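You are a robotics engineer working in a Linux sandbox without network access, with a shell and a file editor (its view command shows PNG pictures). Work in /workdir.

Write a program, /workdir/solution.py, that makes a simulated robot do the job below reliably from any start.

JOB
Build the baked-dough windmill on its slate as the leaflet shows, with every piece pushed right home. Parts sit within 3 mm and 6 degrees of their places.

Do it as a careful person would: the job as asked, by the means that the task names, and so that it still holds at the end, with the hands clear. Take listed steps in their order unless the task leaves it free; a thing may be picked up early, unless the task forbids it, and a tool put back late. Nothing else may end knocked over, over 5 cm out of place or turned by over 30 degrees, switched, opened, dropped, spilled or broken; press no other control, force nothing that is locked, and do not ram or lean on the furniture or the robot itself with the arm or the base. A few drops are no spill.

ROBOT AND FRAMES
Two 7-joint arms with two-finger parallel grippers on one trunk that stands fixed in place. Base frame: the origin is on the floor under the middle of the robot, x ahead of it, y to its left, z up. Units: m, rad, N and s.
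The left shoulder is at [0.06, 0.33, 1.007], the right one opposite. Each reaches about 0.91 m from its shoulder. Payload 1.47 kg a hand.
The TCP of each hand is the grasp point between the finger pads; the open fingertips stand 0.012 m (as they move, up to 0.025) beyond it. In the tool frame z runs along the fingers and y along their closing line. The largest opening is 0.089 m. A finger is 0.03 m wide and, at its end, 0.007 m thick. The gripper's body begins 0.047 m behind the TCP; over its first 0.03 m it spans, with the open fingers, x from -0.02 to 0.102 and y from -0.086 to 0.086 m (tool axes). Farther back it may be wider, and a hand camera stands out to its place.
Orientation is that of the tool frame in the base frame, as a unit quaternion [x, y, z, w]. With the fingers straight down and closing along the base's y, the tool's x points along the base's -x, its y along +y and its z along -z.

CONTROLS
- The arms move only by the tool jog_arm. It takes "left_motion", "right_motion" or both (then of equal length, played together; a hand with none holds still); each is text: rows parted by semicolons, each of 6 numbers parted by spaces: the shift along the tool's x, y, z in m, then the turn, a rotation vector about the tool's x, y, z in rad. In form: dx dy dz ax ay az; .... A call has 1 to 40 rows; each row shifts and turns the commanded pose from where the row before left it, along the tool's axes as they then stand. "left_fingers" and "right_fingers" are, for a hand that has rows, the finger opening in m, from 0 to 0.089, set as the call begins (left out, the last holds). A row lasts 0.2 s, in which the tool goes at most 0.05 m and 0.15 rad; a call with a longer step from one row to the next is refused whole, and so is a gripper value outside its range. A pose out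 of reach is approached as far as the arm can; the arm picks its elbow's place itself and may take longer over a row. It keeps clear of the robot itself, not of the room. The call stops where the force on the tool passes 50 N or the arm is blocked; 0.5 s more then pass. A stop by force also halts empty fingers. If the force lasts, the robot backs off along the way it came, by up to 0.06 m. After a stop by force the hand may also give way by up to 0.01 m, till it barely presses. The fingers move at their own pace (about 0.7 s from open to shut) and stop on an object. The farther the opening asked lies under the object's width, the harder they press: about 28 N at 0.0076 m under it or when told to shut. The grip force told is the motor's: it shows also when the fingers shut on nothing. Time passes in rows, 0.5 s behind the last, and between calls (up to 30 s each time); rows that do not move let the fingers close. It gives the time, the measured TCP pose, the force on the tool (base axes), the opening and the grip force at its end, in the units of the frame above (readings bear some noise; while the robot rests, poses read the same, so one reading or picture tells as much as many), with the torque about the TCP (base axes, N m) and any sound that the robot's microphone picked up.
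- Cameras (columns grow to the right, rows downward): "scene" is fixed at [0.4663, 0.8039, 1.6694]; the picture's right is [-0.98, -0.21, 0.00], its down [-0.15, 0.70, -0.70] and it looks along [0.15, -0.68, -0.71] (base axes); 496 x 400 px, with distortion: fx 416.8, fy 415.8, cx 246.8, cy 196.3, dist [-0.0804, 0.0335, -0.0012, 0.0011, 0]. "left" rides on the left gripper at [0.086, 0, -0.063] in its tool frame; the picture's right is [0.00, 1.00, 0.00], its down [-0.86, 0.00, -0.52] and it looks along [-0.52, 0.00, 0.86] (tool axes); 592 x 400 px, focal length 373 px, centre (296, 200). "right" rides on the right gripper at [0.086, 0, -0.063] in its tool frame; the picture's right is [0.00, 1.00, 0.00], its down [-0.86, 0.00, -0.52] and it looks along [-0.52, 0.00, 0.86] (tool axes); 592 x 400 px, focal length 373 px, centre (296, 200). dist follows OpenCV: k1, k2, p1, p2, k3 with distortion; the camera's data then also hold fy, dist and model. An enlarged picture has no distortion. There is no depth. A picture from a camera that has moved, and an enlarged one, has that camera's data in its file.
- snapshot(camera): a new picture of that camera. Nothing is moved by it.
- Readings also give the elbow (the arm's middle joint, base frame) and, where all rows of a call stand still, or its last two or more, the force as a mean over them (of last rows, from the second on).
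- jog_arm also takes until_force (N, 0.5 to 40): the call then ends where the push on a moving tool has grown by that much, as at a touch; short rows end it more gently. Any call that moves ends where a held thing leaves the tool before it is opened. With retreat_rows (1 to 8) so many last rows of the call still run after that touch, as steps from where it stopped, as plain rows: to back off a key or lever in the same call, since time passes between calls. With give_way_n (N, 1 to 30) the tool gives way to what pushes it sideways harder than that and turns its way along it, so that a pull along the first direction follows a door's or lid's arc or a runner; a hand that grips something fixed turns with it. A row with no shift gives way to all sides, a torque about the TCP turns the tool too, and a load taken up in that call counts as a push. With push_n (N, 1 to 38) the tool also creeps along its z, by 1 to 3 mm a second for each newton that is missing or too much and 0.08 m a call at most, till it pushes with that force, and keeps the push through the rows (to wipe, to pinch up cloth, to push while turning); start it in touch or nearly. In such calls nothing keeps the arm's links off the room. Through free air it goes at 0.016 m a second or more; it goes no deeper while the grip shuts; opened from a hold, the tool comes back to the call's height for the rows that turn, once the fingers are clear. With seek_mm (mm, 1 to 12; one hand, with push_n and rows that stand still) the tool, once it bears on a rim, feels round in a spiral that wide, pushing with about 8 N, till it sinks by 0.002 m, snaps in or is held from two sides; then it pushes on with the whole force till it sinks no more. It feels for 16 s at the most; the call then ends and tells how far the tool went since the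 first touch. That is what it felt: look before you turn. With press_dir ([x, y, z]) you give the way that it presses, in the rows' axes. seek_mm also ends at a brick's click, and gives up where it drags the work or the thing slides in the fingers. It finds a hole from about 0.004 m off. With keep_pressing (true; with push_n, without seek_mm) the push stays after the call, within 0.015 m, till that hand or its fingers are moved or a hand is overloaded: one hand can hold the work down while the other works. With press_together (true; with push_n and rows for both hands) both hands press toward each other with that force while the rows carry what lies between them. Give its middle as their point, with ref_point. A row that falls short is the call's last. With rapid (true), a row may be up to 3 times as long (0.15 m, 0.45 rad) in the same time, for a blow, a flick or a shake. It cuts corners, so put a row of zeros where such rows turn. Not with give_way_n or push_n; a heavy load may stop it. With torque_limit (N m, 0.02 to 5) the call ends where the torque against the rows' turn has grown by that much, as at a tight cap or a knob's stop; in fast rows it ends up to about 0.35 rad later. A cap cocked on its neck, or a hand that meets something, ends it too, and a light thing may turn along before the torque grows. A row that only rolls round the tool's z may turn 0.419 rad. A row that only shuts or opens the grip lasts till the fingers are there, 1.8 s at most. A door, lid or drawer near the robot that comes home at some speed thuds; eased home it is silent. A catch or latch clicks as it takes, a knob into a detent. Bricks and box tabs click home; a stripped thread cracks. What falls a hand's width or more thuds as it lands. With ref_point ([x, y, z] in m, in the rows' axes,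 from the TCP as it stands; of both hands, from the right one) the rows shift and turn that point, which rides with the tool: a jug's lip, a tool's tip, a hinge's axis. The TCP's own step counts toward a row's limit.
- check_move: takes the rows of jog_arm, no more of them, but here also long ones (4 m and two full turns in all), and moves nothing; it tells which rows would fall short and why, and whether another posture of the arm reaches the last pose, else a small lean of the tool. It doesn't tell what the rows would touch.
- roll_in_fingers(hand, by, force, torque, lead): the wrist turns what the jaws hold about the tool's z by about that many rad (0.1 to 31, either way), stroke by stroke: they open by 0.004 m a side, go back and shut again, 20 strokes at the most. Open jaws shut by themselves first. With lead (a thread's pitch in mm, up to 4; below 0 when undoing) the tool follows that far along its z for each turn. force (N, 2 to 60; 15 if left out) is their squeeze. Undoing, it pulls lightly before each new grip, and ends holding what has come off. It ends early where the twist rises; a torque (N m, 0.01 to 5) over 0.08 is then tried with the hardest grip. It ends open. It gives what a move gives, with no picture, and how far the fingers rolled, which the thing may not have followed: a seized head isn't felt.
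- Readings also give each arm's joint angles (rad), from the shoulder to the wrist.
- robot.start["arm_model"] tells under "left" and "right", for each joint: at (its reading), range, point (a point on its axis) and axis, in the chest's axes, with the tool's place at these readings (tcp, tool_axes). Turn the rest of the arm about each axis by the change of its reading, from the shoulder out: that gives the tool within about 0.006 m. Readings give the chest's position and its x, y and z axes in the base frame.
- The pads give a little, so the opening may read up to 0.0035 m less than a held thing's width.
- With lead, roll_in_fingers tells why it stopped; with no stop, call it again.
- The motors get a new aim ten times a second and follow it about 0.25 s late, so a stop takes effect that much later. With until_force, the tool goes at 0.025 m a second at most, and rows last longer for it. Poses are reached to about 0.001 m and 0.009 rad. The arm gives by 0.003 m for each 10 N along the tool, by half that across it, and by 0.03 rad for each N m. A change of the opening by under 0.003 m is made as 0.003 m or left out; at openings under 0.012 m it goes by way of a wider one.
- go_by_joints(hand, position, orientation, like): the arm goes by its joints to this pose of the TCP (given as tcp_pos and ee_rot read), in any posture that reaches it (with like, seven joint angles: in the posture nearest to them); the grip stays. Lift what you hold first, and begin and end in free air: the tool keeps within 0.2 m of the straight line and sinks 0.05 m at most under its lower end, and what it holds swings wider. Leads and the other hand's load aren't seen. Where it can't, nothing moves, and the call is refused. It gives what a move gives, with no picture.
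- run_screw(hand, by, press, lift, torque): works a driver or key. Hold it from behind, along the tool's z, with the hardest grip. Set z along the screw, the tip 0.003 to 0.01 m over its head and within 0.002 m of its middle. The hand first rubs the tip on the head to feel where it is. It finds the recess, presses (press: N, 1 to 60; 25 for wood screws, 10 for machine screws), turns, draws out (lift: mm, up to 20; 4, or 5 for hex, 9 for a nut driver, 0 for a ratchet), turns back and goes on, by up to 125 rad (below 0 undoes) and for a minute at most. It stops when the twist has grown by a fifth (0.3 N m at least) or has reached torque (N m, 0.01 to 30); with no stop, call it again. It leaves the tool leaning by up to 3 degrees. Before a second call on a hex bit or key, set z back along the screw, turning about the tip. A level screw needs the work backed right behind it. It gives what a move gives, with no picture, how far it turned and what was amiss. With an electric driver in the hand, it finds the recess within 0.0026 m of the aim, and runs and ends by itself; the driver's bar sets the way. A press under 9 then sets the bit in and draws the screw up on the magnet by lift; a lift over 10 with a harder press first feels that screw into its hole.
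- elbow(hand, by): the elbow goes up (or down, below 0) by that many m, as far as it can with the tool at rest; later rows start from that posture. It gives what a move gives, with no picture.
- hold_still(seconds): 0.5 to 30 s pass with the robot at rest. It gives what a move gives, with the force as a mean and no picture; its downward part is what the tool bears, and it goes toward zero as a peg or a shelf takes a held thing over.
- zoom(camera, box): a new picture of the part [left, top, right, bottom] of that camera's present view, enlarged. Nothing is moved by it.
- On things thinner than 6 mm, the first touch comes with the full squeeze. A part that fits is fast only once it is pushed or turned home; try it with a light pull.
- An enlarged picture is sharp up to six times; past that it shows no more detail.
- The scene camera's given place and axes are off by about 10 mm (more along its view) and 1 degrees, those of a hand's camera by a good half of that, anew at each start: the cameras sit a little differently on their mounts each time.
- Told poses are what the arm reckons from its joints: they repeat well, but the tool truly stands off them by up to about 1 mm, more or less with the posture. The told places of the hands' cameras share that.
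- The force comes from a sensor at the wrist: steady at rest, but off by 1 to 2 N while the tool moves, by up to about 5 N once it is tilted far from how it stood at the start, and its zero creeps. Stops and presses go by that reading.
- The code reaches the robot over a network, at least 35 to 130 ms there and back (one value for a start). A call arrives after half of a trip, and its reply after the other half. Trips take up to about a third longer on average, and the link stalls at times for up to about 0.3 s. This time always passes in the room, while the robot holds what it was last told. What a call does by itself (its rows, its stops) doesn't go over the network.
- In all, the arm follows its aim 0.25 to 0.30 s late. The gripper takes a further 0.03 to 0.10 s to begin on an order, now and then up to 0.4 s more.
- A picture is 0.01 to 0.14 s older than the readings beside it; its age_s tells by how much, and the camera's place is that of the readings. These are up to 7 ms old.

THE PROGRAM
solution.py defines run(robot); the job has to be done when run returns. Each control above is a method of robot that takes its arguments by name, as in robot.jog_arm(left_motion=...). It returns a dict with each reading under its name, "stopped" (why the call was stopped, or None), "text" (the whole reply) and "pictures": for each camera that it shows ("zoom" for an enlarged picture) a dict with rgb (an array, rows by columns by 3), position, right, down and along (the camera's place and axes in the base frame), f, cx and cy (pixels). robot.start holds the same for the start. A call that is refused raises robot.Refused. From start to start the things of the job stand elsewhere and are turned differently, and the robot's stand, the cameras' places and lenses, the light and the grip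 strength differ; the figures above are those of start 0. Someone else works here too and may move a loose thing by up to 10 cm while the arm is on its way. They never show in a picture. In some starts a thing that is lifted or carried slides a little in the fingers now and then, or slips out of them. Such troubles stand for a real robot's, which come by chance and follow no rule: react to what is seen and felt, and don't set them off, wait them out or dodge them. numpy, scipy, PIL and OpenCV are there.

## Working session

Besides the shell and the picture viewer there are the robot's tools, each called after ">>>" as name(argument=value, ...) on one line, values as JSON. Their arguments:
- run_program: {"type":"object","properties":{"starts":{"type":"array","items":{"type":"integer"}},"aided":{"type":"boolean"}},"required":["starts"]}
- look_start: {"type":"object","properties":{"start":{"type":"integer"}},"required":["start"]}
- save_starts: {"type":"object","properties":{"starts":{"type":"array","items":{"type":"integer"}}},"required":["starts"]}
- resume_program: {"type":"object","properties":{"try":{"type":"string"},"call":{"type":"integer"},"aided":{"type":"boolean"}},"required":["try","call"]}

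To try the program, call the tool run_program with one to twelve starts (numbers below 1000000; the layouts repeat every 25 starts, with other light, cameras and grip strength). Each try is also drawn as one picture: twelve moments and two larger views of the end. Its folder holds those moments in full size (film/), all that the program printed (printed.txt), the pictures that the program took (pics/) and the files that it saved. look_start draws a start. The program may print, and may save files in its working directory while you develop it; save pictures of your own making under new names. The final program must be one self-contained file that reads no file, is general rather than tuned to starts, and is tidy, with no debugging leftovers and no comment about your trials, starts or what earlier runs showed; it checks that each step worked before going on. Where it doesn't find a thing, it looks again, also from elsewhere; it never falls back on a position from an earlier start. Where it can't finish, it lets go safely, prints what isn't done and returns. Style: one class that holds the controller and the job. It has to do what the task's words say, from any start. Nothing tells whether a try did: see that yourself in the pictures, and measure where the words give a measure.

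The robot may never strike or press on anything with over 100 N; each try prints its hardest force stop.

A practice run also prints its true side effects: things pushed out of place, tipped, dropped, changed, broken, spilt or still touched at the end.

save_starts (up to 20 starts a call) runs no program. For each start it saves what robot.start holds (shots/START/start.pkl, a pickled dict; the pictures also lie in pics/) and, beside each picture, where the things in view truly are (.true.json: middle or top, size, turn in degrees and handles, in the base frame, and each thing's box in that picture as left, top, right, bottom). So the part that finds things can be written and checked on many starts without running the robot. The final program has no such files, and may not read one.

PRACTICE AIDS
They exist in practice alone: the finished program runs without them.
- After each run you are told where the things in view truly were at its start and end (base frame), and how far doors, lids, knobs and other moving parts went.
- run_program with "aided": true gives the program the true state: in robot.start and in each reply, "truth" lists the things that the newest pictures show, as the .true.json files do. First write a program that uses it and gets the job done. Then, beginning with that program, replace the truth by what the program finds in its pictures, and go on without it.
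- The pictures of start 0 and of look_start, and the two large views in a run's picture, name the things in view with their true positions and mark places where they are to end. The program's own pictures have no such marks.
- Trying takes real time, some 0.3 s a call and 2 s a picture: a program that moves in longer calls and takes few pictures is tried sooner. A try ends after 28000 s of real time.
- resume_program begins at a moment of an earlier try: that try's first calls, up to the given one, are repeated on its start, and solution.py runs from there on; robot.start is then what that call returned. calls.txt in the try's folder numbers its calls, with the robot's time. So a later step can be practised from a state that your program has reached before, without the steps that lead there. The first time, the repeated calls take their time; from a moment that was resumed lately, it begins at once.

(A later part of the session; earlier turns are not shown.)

```bash
cd /workdir && sed -n 960,1104p src/g_main.py; cat src/b_arm.py | sed -n 1,77p
```

```text
        for spot in self.free_spots(thing, 6):
            if self.reach(hand, shifted(self.tool(hand), [*spot, ABOVE_ALL + 2 * thing.form.radius] - self.middle(thing))):
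                self.glide(hand, shifted(self.tool(hand), Z * (TABLE - self.middle(thing)[2])), 4 * MM, until_force=4)
                break
        self.let_go(hand)
        thing.mark = 0

    def clear_hands(self):
        """Draws empty hands back from whatever they are close to."""
        for hand in HANDS:
            if not self.load(hand) and next(self.room_at(hand, [self.tool(hand)], None))[0] < 0.015:
                self.let_go(hand)

    # ------------------------------------------------------------ the steps

    def persist(self, task, step, *arguments, tries=TRIES):
        """Tries a step, each time with empty hands, until it tells that it is done."""
        for _ in range(tries):
            try:
                self.clear_hands()
                if self.base.mark < FOUND:
                    self.check_base()
                for thing in filter(None, map(self.load, HANDS)):
                    self.put_away(thing)
                if self.jolted:
                    self.set_upright()
                if step(*arguments):
                    return
            except (RuntimeError, self.robot.Refused) as trouble:
                print(f'Trying again: {trouble}.')
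        raise RuntimeError(f'{task} did not work')

    def carry(self, thing, seat=None):
        """Takes a piece to its seat or to a rest on the way there, or without a seat out of the way; tells whether it has arrived.

        A hold with which that goes wrong costs more from then on.
        """
        self.make_sure_of(thing)
        plan = self.route(thing, seat) if seat else self.route_aside(thing)
        if not plan:
            self.draw_out(thing)
        thing.kind.holds.costs[plan.kin] += 1
        self.pick(thing, plan)
        self.place(thing, plan.goal, plan.target)
        thing.kind.holds.costs[plan.kin] -= 1
        return plan.target.seat is seat

    def askew(self):
        """By how many degrees the base has to turn for the mill to face the robot."""
        return np.degrees(np.arctan2(-self.base.frame[1, 1], self.base.frame[0, 1]))

    def swivel(self, centre):
        """Draws the base to a spot and turns it by up to a quarter, with the fingers in two slots; tells whether it then faces the robot.

        The fingers lean to get in corner first, and are set upright for the turn.
        """
        base, end, turn = self.base, tip(IN_SLOTS), np.clip(self.askew(), -95, 95)
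        erect = max(pose(TOWER + Z * (end - 7 * MM)) @ spin(Z, [0, 90, 180, 270]) @ spin(X, 180), key=lambda tool: (base.frame @ tool)[0, 0])
        leaning = erect @ pose([-7 * MM, 0, end + MM]) @ spin(Y, 25) @ pose([14.5 * MM, 0, -end])
        there = levelled(shifted(base.frame, [*(centre - base.frame[:2, 3]), 0]), base.frame[2, 3])
        turning = there @ spin(Z, [*np.linspace(0, turn, 26), turn - 3 * np.sign(turn)]) @ erect
        hand = min(HANDS, key=lambda h: effort(self.arms[h], np.array([base.frame @ leaning, *turning])).max())
        self.park(OTHER[hand])
        self.travel(hand, base.frame @ leaning @ BACK_OFF, IN_SLOTS)
        self.spot(base, [self.look(hand)])
        for aside in (0, 1.2, -1.2, 2.4, -2.4):
            goal = base.frame @ leaning @ at_mm(0, aside, 0)
            self.glide(hand, shifted(goal, Z * 18 * MM))
            self.glide(hand, goal, 3 * MM, until_force=5)
            if self.tool(hand)[2, 3] < goal[2, 3] + 3 * MM:
                self.move(hand, np.vstack([straight(goal, there @ leaning, 4 * MM), straight(there @ leaning, there @ erect, 2 * MM), turning]))
                self.base_at(levelled(self.tool(hand) @ inv(erect), base.frame[2, 3]))
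                break
        self.glide(hand, shifted(self.tool(hand), Z * 0.06), 6 * MM)
        self.check_base()
        return abs(self.askew()) < 15

    def face_base(self):
        """Turns a base that faces away, as the hands cannot reach round the mill; first clears the room for that."""
        if abs(self.askew()) > 15:
            spots = self.spots(0.005, self.base.frame[:3, 3], 0.12)
            spots = spots[spots[:, 0] + SWEEP < self.back() + 5 * MM]
            swept = np.array([KDTree(apply(t.frame, t.form.cloud)[:, :2]).query(spots)[0] < SWEEP for t in (self.rack, *self.pieces)])
            best = np.argmin([9, *(t.form.radius for t in self.pieces)] @ swept + 0.2 * length(spots - self.base.frame[:2, 3]))
            self.reserved = self.spots(0.01, spots[best], SWEEP)
            for thing in compress(self.pieces, swept[1:, best]):
                self.persist(f'setting the {thing.name} aside', self.carry, thing)
            self.persist('turning the base', self.swivel, spots[best])
            self.reserved = self.reserved[:0]

    def plumb(self, roof):
        """Draws the tower upright by its roof where the play of its joints has added up; tells whether no more can be done about that.

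        Until the mill is complete it is drawn a little to the front, as each piece that is pushed on takes it back.
        A hold on the fantail would turn the roof if it went sideways, so that serves only against a marked lean along the tail.
        """
        tail = roof.frame[:3, 1]
        lean = self.gauge() + (0.6 * MM * tail if len(self.built) <= len(self.pieces) else 0)
        station = length(lean) > UPRIGHT and self.station(roof, roof.frame, Z * MM, self.near(self.middle(roof), roof))
        plan = station and self.link(station, station, np.inf if abs(lean @ tail) > 1.6 * UPRIGHT else LAST_RESORT)
        if plan:
            self.close_on(roof, plan)
            self.glide(plan.hand, shifted(self.tool(plan.hand), -lean if plan.cost < LAST_RESORT else -(lean @ tail) * tail), 0.5 * MM)
            self.let_go(plan.hand)
        return not plan

    def set_upright(self):
        self.jolted = False
        for roof in [t for t in self.built if t.name == 'roof']:
            with suppress(RuntimeError):
                self.persist('setting the tower upright', self.plumb, roof, tries=4)

    def mount(self, name, carrier, place, depth):
        """One step of the leaflet."""
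        seat = SimpleNamespace(parent=next(t for t in self.built if t.name == carrier), place=place, depth=depth)
        spares = [t for t in self.pieces if t.name == name and not any(t is b for b in self.built)]
        thing = min(spares, key=lambda t: length(self.middle(t) - apply(seat.parent.frame, place[:3, 3])))
        self.persist(f'mounting the {name}', self.carry, thing, seat)
        self.built.append(thing)
        self.set_upright()

    def finish(self):
        """Leaves both hands empty and out of the way."""
        self.clear_hands()
        for hand in HANDS:
            if self.load(hand):
                self.abandon(self.load(hand))
            self.park(hand)

    def build(self):
        try:
            self.survey()
            self.face_base()
            for name, carrier, seat, depth in leaflet():
                self.mount(name, carrier, seat, depth * MM)
        except (RuntimeError, self.robot.Refused) as trouble:
            print(f'Stopped: {trouble}. Not mounted: {", ".join(name for name, *_ in leaflet()[len(self.built) - 1:])}.')
        try:
            self.finish()
        except (RuntimeError, self.robot.Refused) as trouble:
            print(f'The hands could not be put away: {trouble}.')


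def run(robot):
    Windmill(robot).build()


# ---------------------------------------------------------------- arm

def arm_model(start, hand):
    told = start['arm_model'][hand]
    chest = framed(start['chest position'], *start['chest axes'])
    arm = SimpleNamespace(at=np.array(told['at']), limits=np.array(told['range']), points=apply(chest, told['point']),
                          axes=unit(np.array(told['axis']) @ chest[:3, :3].T), tool=chest @ framed(told['tcp'], *told['tool_axes']))
    tool, points, axes = (part[0] for part in forward(arm, np.zeros((1, 7))))
    arm.at, arm.tool, arm.points, arm.axes = np.zeros(7), tool, points, axes
    arm.shoulder, arm.sense, arm.rightmost = points[1], np.sign(axes.sum(axis=1)), -0.62
    return arm


def forward(arm, angles):
    """Tool poses, joint places and joint axes for rows of joint angles."""
    frames = np.tile(np.eye(4), (len(angles), 1, 1))
    points, axes = [], []
    for point, axis, change in zip(arm.points, arm.axes, (angles - arm.at).T):
        points.append(frames[:, :3, :3] @ point + frames[:, :3, 3])
        axes.append(frames[:, :3, :3] @ axis)
        step = np.tile(np.eye(4), (len(angles), 1, 1))
        step[:, :3, :3] = Rotation.from_rotvec(change[:, None] * axis).as_matrix()
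        step[:, :3, 3] = point - step[:, :3, :3] @ point
        frames = frames @ step
    return frames @ arm.tool, np.stack(points, axis=1), np.stack(axes, axis=1)


def posture(arm, tools):
    """Elbow-up joint angles for tool poses, and the room (m) that each leaves to full stretch."""
    upper, fore = arm.points[3] - arm.shoulder, arm.points[5] - arm.points[3]
    hand = arm.tool[:3, 3] - arm.points[5]
    long_upper, long_fore = np.linalg.norm(upper), np.linalg.norm(fore)
    along = tools[:, :3, 2]
    foot = tools[:, :3, 3] - hand[2] * along - arm.shoulder
    inward = -foot
    for _ in range(12):
        wrist = foot - hand[0] * unit(inward - along * (inward * along).sum(axis=1, keepdims=True))
        far = np.linalg.norm(wrist, axis=1)
        swing = np.arctan2(wrist[:, 1], wrist[:, 0])
        span = np.clip(far, 0.1, long_upper + long_fore - 1e-6)
        bend = np.arccos((span ** 2 - long_upper ** 2 - long_fore ** 2) / (2 * long_upper * long_fore))
        lean = np.arccos(wrist[:, 2] / far) - np.arctan2(long_fore * np.sin(bend), long_upper + long_fore * np.cos(bend))
        pitch = lean + bend - np.arctan2(fore[0], fore[2])
        forearm = Rotation.from_euler('ZY', np.column_stack([swing, pitch])).as_matrix()
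        inward = -forearm[:, :, 2]
    rest = forearm.swapaxes(1, 2) @ tools[:, :3, :3] @ arm.tool[:3, :3].T
    roll = np.arctan2(rest[:, 1, 2], rest[:, 0, 2])
    flex = np.arccos(np.clip(rest[:, 2, 2], -1, 1))
    twist = np.arctan2(rest[:, 2, 1], -rest[:, 2, 0])
    lean = lean - np.arctan2(upper[0], upper[2])
    angles = np.column_stack([swing, lean, 0 * lean, pitch - lean, roll, flex, twist]) * arm.sense
    return angles, long_upper + long_fore - far


def miss(tools, goals):
    return np.concatenate([goals[:, :3, 3] - tools[:, :3, 3], turn_of(goals[:, :3, :3] @ tools[:, :3, :3].swapaxes(1, 2))], axis=1)


def follow(arm, angles, goals):
    """One least-motion step of the joints toward the goals, as the arm itself makes it."""
    tools, points, axes = forward(arm, angles)
    rates = np.concatenate([np.cross(axes, tools[:, None, :3, 3] - points), axes], axis=2)
    pull = np.linalg.solve(rates.swapaxes(1, 2) @ rates + 1e-5 * np.eye(6), miss(tools, goals)[..., None])
    return angles + (rates @ pull)[..., 0]


def at_ease(arm, angles, goals, spare=0.0):
    """Whether postures meet their goals well within the limits and clear of both arms' feet, and no farther to the right than allowed."""
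    tools, points, _ = forward(arm, angles)
    error = miss(tools, goals)
    wrist, across = points[:, 5] - arm.shoulder, points[:, 5:] - arm.shoulder * [1, -1, 1]
    return ((np.linalg.norm(error[:, :3], axis=1) < 0.004) & (np.linalg.norm(error[:, 3:], axis=1) < 0.02)
            & np.all((angles > arm.limits[:, 0] + 0.12) & (angles < arm.limits[:, 1] - 0.12), axis=1)
            & (angles[:, 3] < 2.75) & (angles[:, 5] > 0.15) & (angles[:, 5] < 2.7) & (points[..., 1].min(axis=1) > arm.rightmost)
            & (np.linalg.norm(wrist[:, :2], axis=1) > np.where(wrist[:, 2] < 0.1, 0.2, 0.14)) & (length(across[..., :2]).min(axis=1) > 0.235 + spare))
```

```bash
cd /workdir && sed -n 1,330p src/g_main.py
```

```text
# ---------------------------------------------------------------- the job

HANDS = ('left', 'right')
OTHER = {'left': 'right', 'right': 'left'}
SIDE = {'left': 1, 'right': -1}
PARKED = {hand: pose([0.36, 0.5 * side, 1.08], Z * side * 25 * DEG) @ spin(Y, -20) @ spin(X, 180) for hand, side in SIDE.items()}
ABOVE_ALL = TABLE + 0.1
ELBOW_ROOM = 0.27
HOVER = 18 * MM
LIFT = 30 * MM
TRIES = 10
TIPPING = 0.9  # the level push (N) at the axle that tips the tower
UPRIGHT = 1.2 * MM  # how far the top of the tower may stand aside
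SWEEP = 0.165  # the radius that the base needs to turn
IN_SLOTS = 66 * MM  # the opening at which the fingers fit the slots of the side walls

# Marks (0 to 1) for how well a shape fits the pictures, from just enough to beyond doubt.
FOUND, SURE, CLEAR, PLAIN = 0.3, 0.42, 0.48, 0.56

# By how much a pose may be off in a fit: three shifts and three turns.
FLAT = np.array([5 * MM, 5 * MM, 0.25 * MM, 0.003, 0.003, 0.3])
NEARLY = np.array([1.5 * MM, 1.5 * MM, 0.25 * MM, 0.005, 0.005, 0.03])
FREE = np.array([5 * MM, 5 * MM, 2 * MM, 0.2, 0.2, 0.3])
ASTRIDE = np.array([8 * MM, 8 * MM, 4 * MM, 0.08, 0.08, 0.04])
IN_HAND = np.array([1.5 * MM, 0.4 * MM, 1.5 * MM, 0.008, 0.012, 0.015])
SLID = np.array([7 * MM, 0.5 * MM, 5 * MM, 0.02, 0.15, 0.05])
TWISTED = np.array([1.5 * MM, 0.5 * MM, 1.5 * MM, 0.025, 0.04, 0.04])
MISTOLD = np.array([2.5 * MM, 2.5 * MM, 2 * MM, 0.004, 0.004, 0.007])
SEATED = np.array([MM, MM, 0.3 * MM, 0.003, 0.003, 0.02])
HUNG = np.array([1.5 * MM, 1.5 * MM, 1.5 * MM, 0.015, 0.015, 0.015])
LOOSE = np.array([3 * MM, 3 * MM, 3 * MM, 0.015, 0.015, 0.03])

# The tries at a seat: two shifts aside, and a turn as the way that the piece's rim goes.
DITHER = 0.7 * MM * np.array([0 * X, 1.5 * Z, X - 1.5 * Z, -X, Y, -Y])
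PLAINEST_FIRST = ('gallery deck', 'dark sail', 'roof', 'large storey', 'medium storey', 'small storey', 'light sail', 'two-window wall',
                  'door wall', 'one-window wall', 'picket fence', 'wheat sheaf', 'axle', 'hub cap', 'flour sack', 'doorstep', 'finial')


class Windmill:
    """Drives both arms and builds the mill. A step that goes wrong raises RuntimeError and is tried anew."""

    def __init__(self, robot):
        self.robot, self.now = robot, robot.start
        self.arms = {hand: arm_model(robot.start, hand) for hand in HANDS}
        self.lenses = {hand: SimpleNamespace(mount=np.eye(4), shift=np.zeros(3), dough=USUAL_DOUGH, focal=robot.start['pictures'][hand]['f'])
                       for hand in HANDS}
        self.kit = kit()
        self.base, self.rack, self.board = self.thing('base'), self.thing('rack'), self.thing('board')
        self.pieces = [self.thing(name) for name, *_ in leaflet()]
        self.built, self.reserved, self.jolted = [self.base], np.zeros((0, 2)), False

    def thing(self, name):
        kind = self.kit.get(name)
        return SimpleNamespace(name=name, kind=kind, form=kind and kind.form, frame=None, mark=0, studied=False, doubts=0,
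                               hand=None, grasp=None, width=None, seat=None)

    # ------------------------------------------------------------ the room

    def things(self, *but):
        return [t for t in (self.board, self.rack, self.base, *self.pieces) if t.frame is not None and not any(t is b for b in but)]

    def supports(self):
        return [t for t in (self.board, self.rack, self.base) if t.frame is not None]

    def load(self, hand):
        return next((t for t in self.pieces if t.hand == hand), None)

    def middle(self, thing):
        return apply(thing.frame, thing.form.middle)

    def cloud(self, *but):
        return np.vstack([np.zeros((0, 3))] + [apply(t.frame, t.form.cloud) for t in self.things(*but)])

    def screens(self, *but):
        """What may hide a thing from a camera."""
        return [(t.form, t.frame, -0.7 * MM if t is self.board or t is self.rack or t is self.base else MM) for t in self.things(*but)]

    def ground(self, spots):
        """The height of the table, board, rack or base at spots."""
        heights = np.full(spots.shape[:-1], TABLE)
        for top in self.supports():
            half = top.form.corners.max(axis=0)[:2] - 2 * MM
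            over = np.all(np.abs((spots - top.frame[:2, 3]) @ top.frame[:2, :2]) < half, axis=-1)
            heights = np.where(over, np.maximum(heights, top.frame[2, 3]), heights)
        return heights

    def back(self):
        """How far ahead the leaflet's stand may begin."""
        return max([apply(t.frame, t.form.corners)[:, 0].max() for t in self.supports()], default=0.8) + 15 * MM

    def headroom(self, form, frame):
        """The room that a shape leaves to the ground (counted twice) and to the leaning leaflet."""
        corners = apply(frame, form.corners)
        return min(2 * (corners[:, 2] - self.ground(corners[:, :2])).min(), (self.back() + 0.27 * (corners[:, 2] - TABLE) - corners[:, 0]).min())

    # ------------------------------------------------------------ moving

    def tool(self, hand):
        return pose(self.now[hand + '_tcp_pos'] + self.lenses[hand].shift, Rotation.from_quat(self.now[hand + '_ee_rot']).as_rotvec())

    def angles(self, hand):
        return np.array([self.now[hand + '_joint angles']])

    def opening(self, hand):
        return self.now[hand + '_opening']

    def move(self, hand, path=(), opening=None, rest=2, **options):
        """Leads a hand through poses, one a row; tells whether it got to their end without a stop."""
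        poses = [self.tool(hand), *path]
        poses = np.array(poses + poses[-1:] * rest)
        steps = inv(poses[:-1]) @ poses[1:]
        rows = [' '.join(f'{value:.6f}' for value in row) for row in np.column_stack([steps[:, :3, 3], turn_of(steps)])]
        if opening is not None:
            options[hand + '_fingers'] = float(np.clip(opening, 0, 0.089))
        for first in range(0, len(rows), 40):
            self.now = self.robot.jog_arm(**{hand + '_motion': '; '.join(rows[first:first + 40])}, **options)
            if self.now['stopped']:
                break
        load = self.load(hand)
        if load:
            load.frame = self.tool(hand) @ load.grasp
            if not self.gripping(hand):
                load.hand, place = None, self.middle(load)
                load.frame = shifted(load.frame, Z * (self.ground(place[:2]) + 0.01 - place[2]))
                self.lose(load, 'slipped out')
        return not self.now['stopped']

    def glide(self, hand, goal, stride=0.02, **options):
        return self.move(hand, straight(self.tool(hand), goal, stride), **options)

    def gripping(self, hand):
        return self.now[hand + '_finger_force'] > 2

    def room_at(self, hand, tools, opening):
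        """For each tool pose in turn: the clearance of the hand with its load, and their lowest point."""
        load, spans = self.load(hand), [round(value / MM) for value in (self.opening(hand), opening or self.opening(hand))]
        cloud = self.cloud(load)
        for tool in tools:
            bodies = [(gripper(max(spans), min(spans)), tool)] + ([(load.form, tool @ load.grasp)] if load else [])
            yield (min(min(nearness(*body, cloud), self.headroom(*body)) for body in bodies),
                   min(apply(frame, form.corners)[:, 2].min() for form, frame in bodies))

    def apart(self, hand, postures):
        """Which postures keep an arm well away from the other."""
        other = limbs(self.arms[OTHER[hand]], self.angles(OTHER[hand]))[0]
        return length(limbs(self.arms[hand], postures)[:, :, None] - other).min(axis=(1, 2)) > 0.17

    def ways(self, hand, goal, opening):
        """Paths to a pose that keep clear of all things, the shortest first: straight, or up, across and down."""
        arm, ends = self.arms[hand], (self.tool(hand), goal)
        rooms = [room for room, _ in self.room_at(hand, ends, opening)]
        if length((goal - ends[0])[:3, 3]) < 0.08 and length(turn_of(inv(ends[0]) @ goal)) < 0.5:
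            if all(room > min(*rooms, 0.02) - 2 * MM for room, _ in self.room_at(hand, straight(*ends, 0.01), opening)):
                yield straight(*ends)
        shifts = np.array([(-back, 0, up) for up in (0, 0.03, 0.06, 0.1, 0.15, 0.2, 0.26) for back in (0, 0.05, 0.12)])
        vias = [shifted(end, shifts) for end in ends]
        reached = [np.flatnonzero(np.isfinite(effort(arm, via)) | (length(shifts) == 0)) for via in vias]

        @lru_cache(maxsize=None)
        def open_exit(end, index):
            path = straight(ends[end], vias[end][index], 0.012)
            needs = np.minimum(0.02, min(rooms[end], 3 * MM) - MM + 0.25 * length((path - ends[end])[:, :3, 3]))
            found = list(self.room_at(hand, path, opening))
            return all(room > need for (room, _), need in zip(found, needs)) and found[-1][0] > 0.02 and found[-1][1] > ABOVE_ALL

        for first, last in sorted(product(*reached), key=lambda pair: np.abs(shifts[list(pair)]).sum()):
            if open_exit(0, first) and open_exit(1, last):
                across = swing(arm, vias[0][first], vias[1][last])
                fine = np.vstack([straight(a, b, 0.02) for a, b in zip(across, across[1:])] + [across[:1]])
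                if all(room > 0.02 and low > ABOVE_ALL - 0.01 for room, low in self.room_at(hand, fine[RANDOM.permutation(len(fine))], opening)):
                    yield np.vstack([straight(ends[0], vias[0][first]), [vias[0][first]], across,
                                     [vias[1][last]], straight(vias[1][last], goal, 0.025)])

    def reach(self, hand, goal, opening=None):
        """Takes a hand to a pose if there is a way; tells whether there was."""
        for path in islice(self.ways(hand, goal, opening), 8):
            postures = postures_along(self.arms[hand], self.angles(hand), path)
            if postures is not None and self.apart(hand, postures).all():
                if not self.move(hand, path, opening) or length((self.tool(hand) - goal)[:3, 3]) > 0.015:
                    raise RuntimeError(f'the {hand} arm was held up on its way')
                return True
        return False

    def travel(self, hand, goal, opening=None):
        if not self.reach(hand, goal, opening):
            self.park(OTHER[hand])
            self.park(hand)
            if not self.reach(hand, goal, opening):
                raise RuntimeError(f'there is no way for the {hand} hand')

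    def drift(self, hand):
        return np.abs(posture(self.arms[hand], self.tool(hand)[None])[0] - self.angles(hand)).max()

    def park(self, hand):
        """Takes a hand out of the way, with its elbow up."""
        goal = PARKED[hand]
        away = length((self.tool(hand) - goal)[:3, 3]) > 0.02
        if away and self.base.frame is not None and self.reach(hand, goal):
            away = False
        elif away and self.tool(hand)[2, 3] < 1:
            self.glide(hand, shifted(self.tool(hand), [-0.03, 0, 1.03 - self.tool(hand)[2, 3]]))
        if away or self.drift(hand) > 0.2:
            self.now = self.robot.go_by_joints(hand=hand, position=(goal[:3, 3] - self.lenses[hand].shift).tolist(),
                                               like=posture(self.arms[hand], goal[None])[0][0].tolist(),
                                               orientation=Rotation.from_matrix(goal[:3, :3]).as_quat().tolist())

    # ------------------------------------------------------------ looking

    def look(self, hand, target=None, field=0.1):
        """A picture from a hand; with a target, enlarged to about that field (m from top to bottom) around it."""
        lens, whole = self.lenses[hand], np.array([592, 400])
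        if target is None:
            picture = self.robot.snapshot(camera=hand)['pictures'][hand]
        else:
            point = apply(inv(self.tool(hand) @ CAMERA @ lens.mount), target)
            half = whole * np.clip(field * lens.focal / point[2] / whole[1], 0.17, 1) / 2
            centre = np.clip(whole / 2 + lens.focal * point[:2] / point[2], half, whole - half)
            picture = self.robot.zoom(camera=hand, box=np.rint([*(centre - half), *(centre + half)]).astype(int).tolist())['pictures']['zoom']
        view = view_of(picture, hand, self.tool(hand)[:3, 3], self.opening(hand), self.lenses)
        view.screens.append((gripper(*[round(self.opening(OTHER[hand]) / MM)] * 2), self.tool(OTHER[hand]), 2 * MM))
        return view

    def aim(self, hand, points, distance, costs, wrist=None, but=()):
        """Brings a hand's camera to see points, from the cheapest direction that is free; tells whether there was one."""
        arm, target = self.arms[hand], np.mean(points, axis=0)
        ways = np.flatnonzero(costs < 3.5)
        tools = viewpoints(target, SPHERE[ways], distance)
        flat = tools.reshape(-1, 4, 4)
        postures, _ = posture(arm, flat)
        turning = 0.1 * np.abs(postures - self.angles(hand)).sum(axis=1) if wrist is None else 1.5 * np.abs(postures[:, 6] - wrist)
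        fit = (apply(flat, gripper(89, 89).corners)[..., 2].min(axis=1) > ABOVE_ALL + 0.005) & self.apart(hand, postures)
        totals = np.where(fit, effort(arm, flat) + turning, np.inf).reshape(len(ways), -1) + costs[ways, None]
        screens = self.screens(*but) + [(gripper(*[round(self.opening(OTHER[hand]) / MM)] * 2), self.tool(OTHER[hand]), 0)]
        for row, way in zip(totals, SPHERE[ways]):
            if row.min() < totals.min() + 4:
                row += 4 * np.mean(np.any([hides(form, apply(inv(frame), points), apply(inv(frame), target - distance * way), margin)
                                           for form, frame, margin in screens], axis=0))
        order = np.argsort(totals, axis=None)[:min(400, np.isfinite(totals).sum())]
        clear = (tool for tool, (room, _) in zip(flat[order], self.room_at(hand, flat[order], 0.089)) if room > 0.025)
        return any(self.reach(hand, tool, None if self.load(hand) else 0.089) for tool in islice(clear, 0, 40, 8))

    def overview(self, hand, target, heading=0, slant=0, distance=0.33, wrist=0):
        """A list of one picture of a place, or of none where the hand cannot get it in view."""
        return [self.look(hand)] if self.aim(hand, [target], distance, slanting(heading, slant), wrist, self.things()) else []

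    def find_base(self):
        """Finds the base in a picture from high up."""
        kind = self.base.kind
        for hand, target in (('left', (0.64, 0.03)), ('right', (0.64, -0.1)), ('left', (0.55, 0.25)), ('right', (0.55, -0.3))):
            self.park(OTHER[hand])
            views = [] if self.load(hand) else self.overview(hand, np.array([*target, TABLE]), distance=0.48)
            if views:
                spots = spots_within(np.subtract(target, 0.22), np.add(target, 0.22), grain(kind.form)).reshape(-1, 1, 2)
                frames = np.float32(pose(np.insert(spots, 2, TABLE + 0.034, axis=2))) @ np.float32(headings(kind, np.eye(4)))
                mark, frame = search(views, kind, frames.reshape(-1, 4, 4), [8 * MM, 8 * MM, 10 * MM, 0.015, 0.015, 0.1], [])[0]
                if mark > FOUND:
                    return self.base_at(levelled(frame, TABLE + 0.034))
        raise RuntimeError('the base is not to be seen')

    def check_base(self):
        """Takes the place of the base anew, looking far and wide if it is not about where it was."""
        hand = 'right' if self.load('left') else 'left'
        for lost in (False, True):
            if lost:
                self.find_base()
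            self.park(OTHER[hand])
            views = [view for heading in (-70, 70) for view in self.overview(hand, self.base.frame[:3, 3], heading, 20)]
            frame, self.base.mark, _ = refine(views, self.base.form, self.base.frame, FLAT, (24, 12, 8, 5, 3, 2), self.screens(self.base))
            if self.base.mark > FOUND:
                return self.base_at(levelled(frame, self.base.frame[2, 3]))
        raise RuntimeError('the base does not look as it should')

    def base_at(self, frame):
        """Notes a new pose of the base, and takes what is built on it along."""
        for thing in self.built[1:]:
            thing.frame = frame @ inv(self.base.frame) @ thing.frame
        self.base.frame = frame

    def calibrate(self, hand):
        """Finds from the base and the fingers how a camera truly sits and how it shows the dough."""
        start, form, lens = self.base.frame, self.base.form, self.lenses[hand]
        views = [view for wrist in (-1.3, 0, 1.3) for view in self.overview(hand, start[:3, 3], distance=0.31, wrist=wrist)]
        spread = np.concatenate([[8 * MM] * 3, [0.015] * 3, [10 * MM, 10 * MM, 2 * MM, 0.002, 0.002, 0.05],
                                 *[[0.5 * MM] * 3 + [0.001] * 3] * len(views)])

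        def placing(numbers):
            back, frame = inv(pose(numbers[:3], numbers[3:6])), nudged(start, start[:3, 3], numbers[6:12])
            slips = numbers[12:].reshape(-1, 2, 3)
            return [back @ inv(view.told @ pose(*slip)) @ frame for view, slip in zip(views, slips)] + [back @ inv(CAMERA)] * len(views)

        numbers, frame = np.zeros(len(spread)), start
        for reaches, own in (((32, 12, 8, 6), []), ((5, 3, 2), []), ((8, 6, 4, 3), views), ((2, 1.5), views)):
            seen = [sighting(view, form, frame, view.screens) for view in views]
            numbers = adjust(seen + [finger_sighting(view) for view in own], placing, spread, reaches, numbers)
            lens.mount, frame = pose(numbers[:3], numbers[3:6]), nudged(start, start[:3, 3], numbers[6:12])
        self.base.mark = agreement(seen, placing(numbers))[0]
        if len(views) < 2 or self.base.mark < FOUND:
            lens.mount = np.eye(4)
            raise RuntimeError(f'the {hand} camera does not show the base where it should be')
        lens.dough = np.median(np.vstack([rgb[colours == 'brown'] for rgb, colours in (colours_seen(v, form, frame, []) for v in views)]), axis=0)
        if hand == HANDS[0]:
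            self.base_at(levelled(frame, start[2, 3]))
        lens.shift = lens.shift + (self.base.frame - frame)[:3, 3]
        views[1].told = shifted(views[1].told, (self.base.frame - frame)[:3, 3])
        return views[1:2]

    def scan(self, hand):
        """Pictures of a hand's half of the board, from above and from aslant."""
        side, views = SIDE[hand], []
        for back, out, heading, slant in ((0.19, 0.08, 0, 0), (0.1, 0.3, 60, 45), (0, 0.31, 0, 0), (0.18, 0.35, 0, 0), (0.12, 0.27, -70, 45)):
            views += self.overview(hand, self.base.frame[:3, 3] + [-back, out * side, -0.02], heading * side, slant)
        self.park(hand)
        return views

    def first_views(self):
        """Finds the base, calibrates both cameras on it and pictures the board; starts over where that goes wrong."""
        for _ in range(3):
            try:
                for hand in HANDS:
                    self.park(hand)
                self.find_base()
                return [view for hand in HANDS for view in self.calibrate(hand) + self.scan(hand)]
            except (RuntimeError, self.robot.Refused) as trouble:
                print(f'Trying again: {trouble}.')
        raise RuntimeError('finding the base did not work')

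    def survey(self):
        """Finds everything."""
```

```bash
cd /workdir && ls; ls runs 2>/dev/null | tail; ls tries 2>/dev/null | tail -15; cat src/c_parts.py | sed -n 60,151p
```

```text
__pycache__
build.sh
dev
pics
runs
shots
solution.py
src
src_022
src_023
src_024
src_025
src_026
src_029
src_030
src_031
start0
summ.py
031_start226
031_start232
031_start236
031_start242
031_start244
031_start245
031_start246
031_start247
031_start248
031_start249

def sail(colour):
    solids, holes = [turned([(15.8, 0.1), (15.8, 9.9)], colour, 32), block(196, 7.5, (1.8, 8.2), colour)], [block(11.2, 11.2, (0.1, 9.9))]
    for s in (-1, 1):
        solids.append(block((31 * s, 97 * s), (0, 28.8 * s), (2.8, 7.2), colour))
        holes += [block((s * x, s * (x + 8.8)), (s * y, s * (y + 8.8)), (2.8, 7.2)) for x in 34.8 + 12.45 * np.arange(5) for y in (4.3, 16.7)]
    return shape(solids, holes)


def piece(form, folds, grips, flips=False, sunk=None, wheel=False, leans=()):
    """A kind of piece: its shape, the turns that leave it alike, where it may be held, how deep its foot goes into a hole.

    A wheel is small and held by its round rim, so only its square hole shows how it is turned.
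    Leans are poses from which a piece that lay face down falls face up.
    """
    alike = spin(Z, np.arange(folds) * 360 / folds)
    if flips:
        alike = np.vstack([alike, alike @ pose(form.middle) @ spin(X, 180) @ pose(-form.middle)])
    every = stances(form, alike)
    steady = stances(form, alike, 0.17) + [stance for stance in every if folds == 24 and abs(stance[2, 2]) < 0.5]
    return SimpleNamespace(form=form, alike=alike, grips=grips, sunk=sunk, wheel=wheel, stances=every, steady=steady, leans=leans, holds=None)


def grip(axis, xs, ys, zs, cost=0.0, turns=(0,)):
    """Two opposite faces of a box that the pads may press, closing along an axis. A last resort never serves for mounting."""
    return [SimpleNamespace(axis=axis, corners=box(xs, ys, zs) * MM, cost=cost, turn=spin(Z, t)) for t in turns]


def kit():
    door = [(-12, 2), (12, 2)] + [(12 * np.cos(a), 28 + 12 * np.sin(a)) for a in np.linspace(0, np.pi, 9)]
    base = shape([slab(rounded(236, 176, 16), 2, (-12, 0), 'brown'), block(250, 190, (-22, -12), 'slate')],
                 [slot(0, y) for y in (61, -11, -25)] + [slot(x, 25, across=True) for x in (-36, 36)]
                 + [slot(x, -70) for x in (-72, 72)] + [bore(-90, 30, 9.6), bore(90, 58, 15.6), bore(90, -2, 15.6)], spacing=3)
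    step = shape([block(35.5, (-11.6, 7.6), (0, 6.6), 'gold'), block(35.5, (-3.6, 7.6), (6.6, 13.4), 'gold'), tab('gold')],
                 lines=[box(35.8, (-3.6, 7.8), (6.8, 7))[[0, 2, 6, 4]]], spacing=1.5)
    sack = shape([turned([(13, 0), (15, 3), (15, 23), (13, 26.5), (5, 33.5)], 'flour'), turned([(7.2, 33.5), (7.2, 37)], 'dark', 16),
                  turned([(5, 36), (10.5, 42.8)], 'flour', 16, ragged=True)], spacing=1.5)
    sheaf = shape([turned([(9, 0), (9, 30)], 'brown'), turned([(10.5, 30), (10.5, 33)], 'dark'), turned([(9, 33), (15, 55)], 'brown'),
                   turned([(16, 55), (19.5, 62), (20, 70), (12, 73)], 'gold', 16, ragged=True)], spacing=1.5)
    finial = shape([turned([(4, 0), (4, 14)], 'gold', 16), turned([(4, 14), (8.5, 18), (8.5, 26.5), (2, 36)], 'gold')], spacing=1)
    deck = shape([turned([(28, -9), (31, -5), (31, 0)], 'gold', 4), turned([(59.8, 0), (59.8, 7)], 'gold', 8), peg(36, 7, 'gold')],
                 lines=[ring(r, 7.4, 8) for r in (54.5, 57.5)], spacing=2.5)
    axle = shape([turned([(3.5, -42), (4.9, -39.5), (4.9, 51.5), (3.5, 54)], 'brown', 4), block(17.6, 17.6, (0.2, 11.8), 'brown')], spacing=1.5)
    cap = shape([turned([(13, 0.2), (13, 9.8)], 'brown', 32)], [block(11.2, 11.2, (0.2, 9.8))], spacing=1)
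    endwise = grip(2, 26, 6, (-9, 52), LAST_RESORT)
    wide_wall = grip(1, 78, 8, (0, 52)) + grip(0, 80, 6, (0, 52), 1.0) + endwise
    hub = (grip(1, 1, 32, (0, 10)) + grip(1, 1, 32, (0, 10), 0.3, (-60, -45, -30, -15, 15, 30, 45, 60))
           + grip(1, (66, 96), (-3.8, 28.8), (2, 8), LAST_RESORT))
    leans = at_mm(-98, 0, 0) @ spin(Y, [-45, -55]) @ at_mm(98, 0, 0)

    def storey_grips(foot, wide):
        sides = (1, 0.36 * foot, foot - 1, (1, 12))
        return grip(1, wide - 2, wide, (30, 38.5)) + grip(*sides, 1.5) + grip(*sides, LAST_RESORT, [45])

    return {
        'base': piece(base, 1, []),
        'rack': piece(shape([block(208, 199, (-14, 0), 'wood')], spacing=4), 2, []),
        'two-window wall': piece(wall(80, [window(-18), window(18)]), 2, wide_wall, sunk=0),
        'door wall': piece(wall(80, [door]), 2, wide_wall, sunk=0),
        'one-window wall': piece(wall(63, [window(0)]), 2, grip(1, 60, 8, (0, 52)) + grip(0, 62.8, 6, (0, 52), 1.0) + endwise, sunk=0),
        'flour sack': piece(sack, 24, grip(1, 1, 30, (3, 23)) + grip(2, 10, 10, (0, 43), LAST_RESORT)),
        'doorstep': piece(step, 1, grip(0, 36, (-8, 7), (0, 12)) + grip(1, 34, (-12, 8), (0, 6), 0.3)
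                          + grip(2, 27, (-2, 3), (-9, 14), 0.6), sunk=0),
        'wheat sheaf': piece(sheaf, 24, grip(1, 1, 39.5, (58, 71)) + grip(1, 1, 18, (2, 29), 0.5), sunk=HOLE),
        'picket fence': piece(fence(), 2, grip(1, 56, 7.5, (0, 29)) + grip(0, 62, 6, (0, 24), 1.0)
                              + grip(2, 26, 6, (-9, 33.6), LAST_RESORT), sunk=0),
        'gallery deck': piece(deck, 4, grip(1, 34, 36, (7, 15.5)) + grip(1, 56, 62, (-5, 0), 1.5)),
        'large storey': piece(storey(72, 36, 30, 'brown'), 4, storey_grips(72, 30)),
        'medium storey': piece(storey(64, 30, 25, 'brown'), 4, storey_grips(64, 25)),
        'small storey': piece(storey(56, 25, 22, 'brown'), 4, storey_grips(56, 22)),
        'roof': piece(roof(), 1, grip(0, 56, 23, (0, 30)) + grip(2, 18, 18, (0, 48), 2) + grip(0, 12, (50, 74), (24, 42), LAST_RESORT)),
        'finial': piece(finial, 24, grip(1, 1, 17, (18, 27)), sunk=HOLE),
        'axle': piece(axle, 4, grip(1, 16, 18, (0, 12)) + grip(1, 9, 10, (26, 50), LAST_RESORT), flips=True),
        'dark sail': piece(sail('dark'), 2, hub, leans=leans),
        'light sail': piece(sail('gold'), 2, hub, leans=leans),
        'hub cap': piece(cap, 4, grip(1, 1, 26, (0, 10), 0, range(0, 90, 15)) + grip(2, 18, 18, (0, 10), LAST_RESORT), flips=True, wheel=True),
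    }


def leaflet():
    """The pieces in their order: each with what carries it, its seat on that, and how far (mm) it goes in or down along a wall."""
    across = spin(Z, 90)
    return [('two-window wall', 'base', at_mm(0, 61.5, 0), 9), ('door wall', 'base', at_mm(0, -11.5, 0), 9),
            ('one-window wall', 'base', at_mm(-36.3, 25, 0) @ across, 52), ('one-window wall', 'base', at_mm(36.3, 25, 0) @ across, 52),
            ('flour sack', 'base', at_mm(90, 58, -HOLE), HOLE), ('flour sack', 'base', at_mm(90, -2, -HOLE), HOLE),
            ('doorstep', 'base', at_mm(0, -25, 0), 52), ('wheat sheaf', 'base', at_mm(-90, 30, -HOLE), HOLE),
            ('picket fence', 'base', at_mm(-72, -70, 0), 9), ('picket fence', 'base', at_mm(72, -70, 0), 9),
            ('gallery deck', 'base', at_mm(0, 25, 52), 9), ('large storey', 'gallery deck', at_mm(0, 0, 7), 11),
            ('medium storey', 'large storey', at_mm(0, 0, 30), 11), ('small storey', 'medium storey', at_mm(0, 0, 30), 11),
            ('roof', 'small storey', at_mm(0, 0, 30), 11), ('finial', 'roof', at_mm(0, 0, 34.6), 14),
            ('axle', 'roof', at_mm(0, -28, 21.1) @ spin(X, 90), 42), ('dark sail', 'axle', at_mm(0, 0, 12), 42),
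            ('light sail', 'axle', at_mm(0, 0, 22) @ across, 32), ('hub cap', 'axle', at_mm(0, 0, 32), 22)]
```

```bash
cd /workdir && ls runs/031_start246 | head -30; cat runs/031_start246/printed.txt | head -40; grep -n "dark sail" runs/031_start246/log.txt | head -60
```

```text
calls.txt
film
film.png
log.txt
pics
printed.txt
s0005_cal.pkl
s0023_cal.pkl
s0041_survey.pkl
s0045_mount.pkl
s0045_route.pkl
s0047_spot.pkl
s0058_reg.pkl
s0066_mount.pkl
s0066_reg.pkl
s0066_route.pkl
s0070_spot.pkl
s0081_reg.pkl
s0089_mount.pkl
s0089_reg.pkl
s0089_route.pkl
s0094_spot.pkl
s0103_reg.pkl
s0106_reg.pkl
s0114_mount.pkl
s0114_reg.pkl
s0114_route.pkl
s0117_spot.pkl
s0126_reg.pkl
s0129_reg.pkl
Trying again: the dark sail does not go in.
Trying again: the tower does not show well.
Trying again: the tower does not show well.
Trying again: the roof does not show where it was.
Trying again: the tower does not show well.
Trying again: the dark sail or its seat does not look as it should.
Trying again: the dark sail or its seat does not look as it should.
Trying again: the dark sail or its seat does not look as it should.
Trying again: the dark sail or its seat does not look as it should.
Trying again: the dark sail or its seat does not look as it should.
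Trying again: the dark sail or its seat does not look as it should.
Trying again: the dark sail or its seat does not look as it should.
Trying again: the dark sail or its seat does not look as it should.
Trying again: the dark sail or its seat does not look as it should.
Stopped: mounting the dark sail did not work. Not mounted: dark sail, light sail, hub cap.
5:  41   100s  hunt dark sail 0.77 [621.4 208.9 757. ]  [0.5s]
361: 536  1254s  ==== MOUNT dark sail real 3056
362: 536  1254s   route dark sail left final 2.27 w 32 z src [0.0, -0.0, -1.0] dst [1.0, -0.0, -0.0] [0.9s]
363: 540  1276s     spot dark sail 0.78 moved [0.4 0.1]  [0.0s]
367: 550  1302s     reg2/8 mill 0.69 [-0.1  0.3  0.5][-0.  -0.1  0.1] | dark sail 0.46 [ 0.   0.1 -0.8][-0.8  0.1 -0.4]  | axle 0.82 [-0.6  0.2 -1.1][-0.2 -0.9  0.5] 
368: 550  1302s     reg2/28 mill 0.69 [-0.1  0.3  0.5][-0.  -0.1  0.1] | dark sail 0.46 [ 0.   0.1 -0.8][-0.8  0.1 -0.4]  | axle 0.82 [-0.6  0.2 -1. ][-0.2 -0.9  0.5] 
369: 550  1302s     reg2/8 mill 0.70 [-0.   0.4  0.6][-0.   0.   0.1] | dark sail 0.48 [ 0.2 -0.3 -0. ][0.4 0.2 0. ]  | axle 0.82 [-0.6  0.2 -1.1][-0.2 -1.   0.5] 
370: 550  1302s     reg2/28 mill 0.70 [-0.   0.4  0.6][-0.  -0.   0.1] | dark sail 0.48 [ 0.2 -0.3 -0. ][0.4 0.2 0. ]  | axle 0.82 [-0.6  0.2 -1.1][-0.2 -1.   0.5] 
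371: 550  1302s     reg2/8 mill 0.70 [-0.   0.4  0.6][-0.   0.   0.1] | dark sail 0.48 [ 0.2 -0.1 -0.1][0.5 0.2 0. ]  | axle 0.82 [-0.6  0.2 -1.1][-0.2 -1.   0.5] 
372: 550  1302s     reg2/28 mill 0.70 [-0.   0.4  0.6][-0.   0.   0.1] | dark sail 0.48 [ 0.2 -0.1 -0.1][0.5 0.2 0. ]  | axle 0.82 [-0.6  0.2 -1.1][-0.2 -1.   0.5] 
374: 553  1306s     reg2/t mill 0.68 [-0.   0.4  0.7][-0.   0.   0.1] | dark sail 0.49 [ 0.2 -0.3  0. ][0.4 0.2 0.1]  | axle 0.82 [-0.4  0.  -1.2][-0.1 -0.9  0.4] 
379: 559  1313s      reg2/t mill 0.66 [0.  0.1 0.8][-0.   0.   0.1] | dark sail 0.50 [ 0.3 -0.3  0.1][0.4 0.1 0.1]  | axle 0.81 [-0.1 -0.1 -1.1][-0.1 -0.9  0.7] 
383: 563  1316s      reg2/t mill 0.66 [0.  0.4 0.5][-0.   0.   0.1] | dark sail 0.50 [ 0.3 -0.3  0.2][0.5 0.2 0. ]  | axle 0.82 [-0.  -0.1 -1.1][-0.1 -1.   0.6] 
387: 567  1320s      reg2/t mill 0.60 [0.4 0.2 0.7][-0.   0.   0.1] | dark sail 0.51 [ 0.3 -0.3  0.3][0.5 0.2 0. ]  | axle 0.67 [ 0.1 -0.3 -1. ][ 0.1 -0.6  0.4] 
388: 567  1320s      reg2/8 mill 0.61 [1.5 0.5 1.3][-0.1  0.4  0. ] | dark sail 0.51 [ 0.1 -0.3  0.1][0.5 0.2 0. ]  | axle 0.78 [ 1.2 -0.4 -1.3][ 0.1 -0.8  0.2] 
389: 567  1320s      reg2/28 mill 0.61 [1.5 0.5 1.3][-0.1  0.4  0.1] | dark sail 0.51 [ 0.1 -0.3  0.1][0.5 0.2 0. ]  | axle 0.77 [ 1.1 -0.4 -1.3][ 0.1 -0.8  0.2] 
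392: 570  1323s     reg2/8 mill 0.64 [0.8 0.9 1.1][-0.2  0.3 -0.1] | dark sail 0.48 [ 0.6 -0.3  0.1][0.7 0.6 0.1]  | axle 0.36 [ 1.2 -1.2  0.9][0.3 0.6 0.3] 
393: 570  1323s     reg2/28 mill 0.64 [0.7 1.  1. ][-0.2  0.3 -0.1] | dark sail 0.47 [ 0.6 -0.3  0.1][0.6 0.6 0.1]  | axle 0.41 [ 0.4 -1.  -1.5][0.2 0.2 0.2] 
394: 570  1323s     reg2/8 mill 0.64 [0.8 0.9 1.1][-0.2  0.3 -0.1] | dark sail 0.47 [ 0.3 -0.3  0.2][ 0.7 -0.1 -0.2]  | axle 0.35 [ 1.2 -1.3  0.8][0.3 1.  0.3] 
395: 570  1323s     reg2/28 mill 0.63 [0.6 1.  1. ][-0.2  0.3 -0.1] | dark sail 0.46 [ 0.3 -0.3  0.1][ 0.7 -0.1 -0.2]  | axle 0.41 [ 0.4 -1.  -1.5][0.3 0.2 0.2] 
396: 570  1323s     reg2/8 mill 0.64 [0.8 0.9 1.1][-0.2  0.3 -0.1] | dark sail 0.47 [ 0.4 -0.2  0.1][0.7 0.3 0.1]  | axle 0.36 [ 1.2 -1.2  0.8][0.2 0.7 0.3] 
397: 570  1323s     reg2/28 mill 0.64 [0.7 1.  1. ][-0.2  0.3 -0.1] | dark sail 0.47 [ 0.4 -0.2  0.2][0.8 0.3 0.1]  | axle 0.41 [ 0.5 -1.1 -1.5][0.2 0.2 0.2] 
399: 573  1328s     reg2/t mill 0.63 [0.6 0.9 1.3][-0.2  0.3 -0.1] | dark sail 0.48 [ 0.6 -0.4  0.1][0.6 0.5 0.1]  | axle 0.41 [ 0.5 -1.4 -1.1][0.1 0.2 0.5] 
404: 579  1334s      reg2/t mill 0.60 [0.8 1.  1.3][-0.2  0.3 -0.1] | dark sail 0.50 [ 0.5 -0.4  0.1][0.6 0.5 0.1]  | axle 0.60 [ 0.3 -1.5 -0.5][-0.1  0.2  0.7] 
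408: 583  1338s      reg2/t mill 0.60 [0.1 1.1 1.1][-0.2  0.2 -0.1] | dark sail 0.50 [ 0.4 -0.5  0.3][0.6 0.5 0.1]  | axle 0.76 [-1.3 -1.4 -0.7][-0.2  0.1  0.8] 
412: 587  1341s      reg2/t mill 0.59 [0.7 1.  1.2][-0.2  0.3 -0.1] | dark sail 0.50 [ 0.4 -0.5  0.1][0.7 0.4 0.1]  | axle 0.81 [ 0.3 -1.8 -0.3][-0.3  0.1  0.9] 
416: 591  1345s      reg2/t mill 0.54 [2.1 0.9 1.2][-0.2  0.3 -0.1] | dark sail 0.51 [ 0.3 -0.5  0.6][0.7 0.5 0.1]  | axle 0.51 [-0.1 -1.4 -1.2][-0.2 -0.3  0.6] 
417: 591  1345s      reg2/8 mill 0.57 [3.1 0.7 1.3][-0.2  0.5  0.2] | dark sail 0.50 [ 0.5 -0.4 -0.1][1.  0.2 0. ]  | axle 0.76 [ 1.7 -1.4 -1. ][-0.2 -0.6  0.4] 
418: 591  1345s      reg2/28 mill 0.57 [3.1 0.6 1.3][-0.2  0.5  0.2] | dark sail 0.50 [ 0.5 -0.4 -0.2][1.  0.2 0. ]  | axle 0.75 [ 1.6 -1.4 -1. ][-0.2 -0.6  0.3] 
421: 594  1349s     reg2/8 mill 0.62 [2.8 0.  1.5][-0.2  0.5  0.3] | dark sail 0.48 [ 0.5 -0.4 -0.6][ 0.5 -0.4  0. ]  | axle 0.41 [-1.9 -0.7 -0.1][-1.  -1.2  0.8] 
422: 594  1349s     reg2/28 mill 0.61 [2.8 0.6 1.5][-0.2  0.5  0. ] | dark sail 0.48 [ 0.3 -0.5 -0.1][ 0.5 -0.1  0. ]  | axle 0.38 [ 2.5 -1.7  3.5][-0.2 -0.   0.8] 
423: 594  1349s     reg2/8 mill 0.62 [ 2.8 -0.   1.5][-0.2  0.5  0.4] | dark sail 0.48 [ 0.3 -0.2 -0. ][ 0.7  0.2 -0. ]  | axle 0.41 [-1.9 -0.6 -0.1][-1.  -1.2  0.8] 
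424: 594  1349s     reg2/28 mill 0.61 [2.8 0.4 1.6][-0.2  0.5  0.1] | dark sail 0.48 [ 0.1 -0.2  0.3][ 0.6  0.4 -0. ]  | axle 0.38 [ 2.5 -1.5  3.4][-0.3  0.   0.9] 
425: 594  1349s     reg2/8 mill 0.62 [ 2.8 -0.   1.5][-0.2  0.5  0.4] | dark sail 0.48 [ 0.3 -0.2 -0. ][0.7 0.2 0. ]  | axle 0.41 [-1.9 -0.6 -0.1][-1.  -1.2  0.8] 
426: 594  1349s     reg2/28 mill 0.61 [2.8 0.5 1.6][-0.2  0.5  0.1] | dark sail 0.48 [ 0.1 -0.2  0.4][0.7 0.5 0. ]  | axle 0.38 [ 2.5 -1.6  3.5][-0.2 -0.   0.8] 
428: 597  1353s     reg2/t mill 0.62 [3.  0.1 1.2][-0.2  0.5  0.4] | dark sail 0.48 [ 0.3 -0.2 -0.1][0.8 0.1 0. ]  | axle 0.40 [-1.9 -0.8 -0.5][-1.  -1.5  1.1] 
430: 600  1355s     reg2/t mill 0.62 [ 2.9 -0.   1.6][-0.1  0.5  0.4] | dark sail 0.48 [ 0.3 -0.2  0. ][ 0.8 -0.2  0.1]  | axle 0.40 [-1.7 -1.6 -0.4][-0.9 -1.8  1.5] 
432: 603  1356s     reg2/t mill 0.62 [3.  0.2 1.6][-0.1  0.5  0.5] | dark sail 0.48 [ 0.4 -0.2 -0.2][ 0.8 -0.4  0.1]  | axle 0.40 [-0.2 -1.7 -0.4][-0.9 -1.9  1.8] 
434: 604  1358s   !! insert the dark sail does not go in
435: 604  1358s   put_away dark sail
438: 609  1378s     let go dark sail [0.1, 0.3, 1.1] by force [635.6 438.2 759.8]
481: 638  1516s   seek dark sail
482: 645  1544s    hunt dark sail 0.31 [636.  439.5 745.2]  [0.3s]
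483: 645  1544s    hunt dark sail 0.28 [639.1 437.  747.3]  [0.2s]
484: 645  1544s    hunt dark sail 0.42 [635.9 439.2 756.9]  [0.4s]
485: 645  1544s   route dark sail left final 2.49 w 32 z src [0.01, -0.32, -0.95] dst [0.97, -0.26, -0.0] [0.4s]
486: 647  1552s     spot dark sail 0.73 moved [0.1 0.2]  [0.0s]
490: 658  1589s     reg2/8 mill 0.58 [ 1.3 -1.  -0.3][ 0.2 -0.1 -0.3] | dark sail 0.50 [-0.1  0.1  0.3][ 0.5 -0.5 -0.5]  | axle 0.23 [-1.7  0.1  1.2][-1.3 -1.9 -0.4] 
491: 658  1589s     reg2/28 mill 0.57 [ 0.4 -0.1  0.7][ 0.2 -0.  -0. ] | dark sail 0.50 [0.2 0.1 0. ][ 0.6 -0.3 -0.5]  | axle 0.20 [-4.5  3.   6.8][ 0.3 -0.2 -1.3] 
493: 658  1589s   !! insert the dark sail or its seat does not look as it should
496: 665  1611s   put_away dark sail
498: 669  1628s     let go dark sail [-0.5, 0.2, -0.7] by force [633.7 437.8 757.4]
499: 671  1632s   seek dark sail
500: 677  1649s    hunt dark sail 0.31 [633.3 437.8 745.1]  [0.3s]
501: 677  1649s    hunt dark sail 0.33 [632.5 437.6 749.4]  [0.2s]
502: 677  1649s    hunt dark sail 0.67 [633.8 438.1 760.4]  [0.4s]
503: 677  1649s   route dark sail left final 2.87 w 32 z src [-0.12, -0.13, -0.98] dst [1.0, -0.0, -0.0] [0.5s]
504: 681  1664s     spot dark sail 0.74 moved [0.1 0.1]  [0.0s]
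508: 691  1691s     reg2/8 mill 0.66 [-0.1  1.   0.3][-0.1 -0.   0.1] | dark sail 0.45 [-0.3 -0.3 -0.2][-0.1 -0.1  0.1]  | axle 0.10 [-0.5  0.8  0.1][ 0.1 -0.1 -0.3] 
509: 691  1691s     reg2/28 mill 0.66 [-0.3  1.2  0. ][-0.2 -0.2 -0. ] | dark sail 0.47 [-0.3 -0.3 -0.2][-0.8 -0.4  0.1]  | axle 0.12 [-3.2  3.7 -7.3][-0.3 -1.9  0.1] 
```

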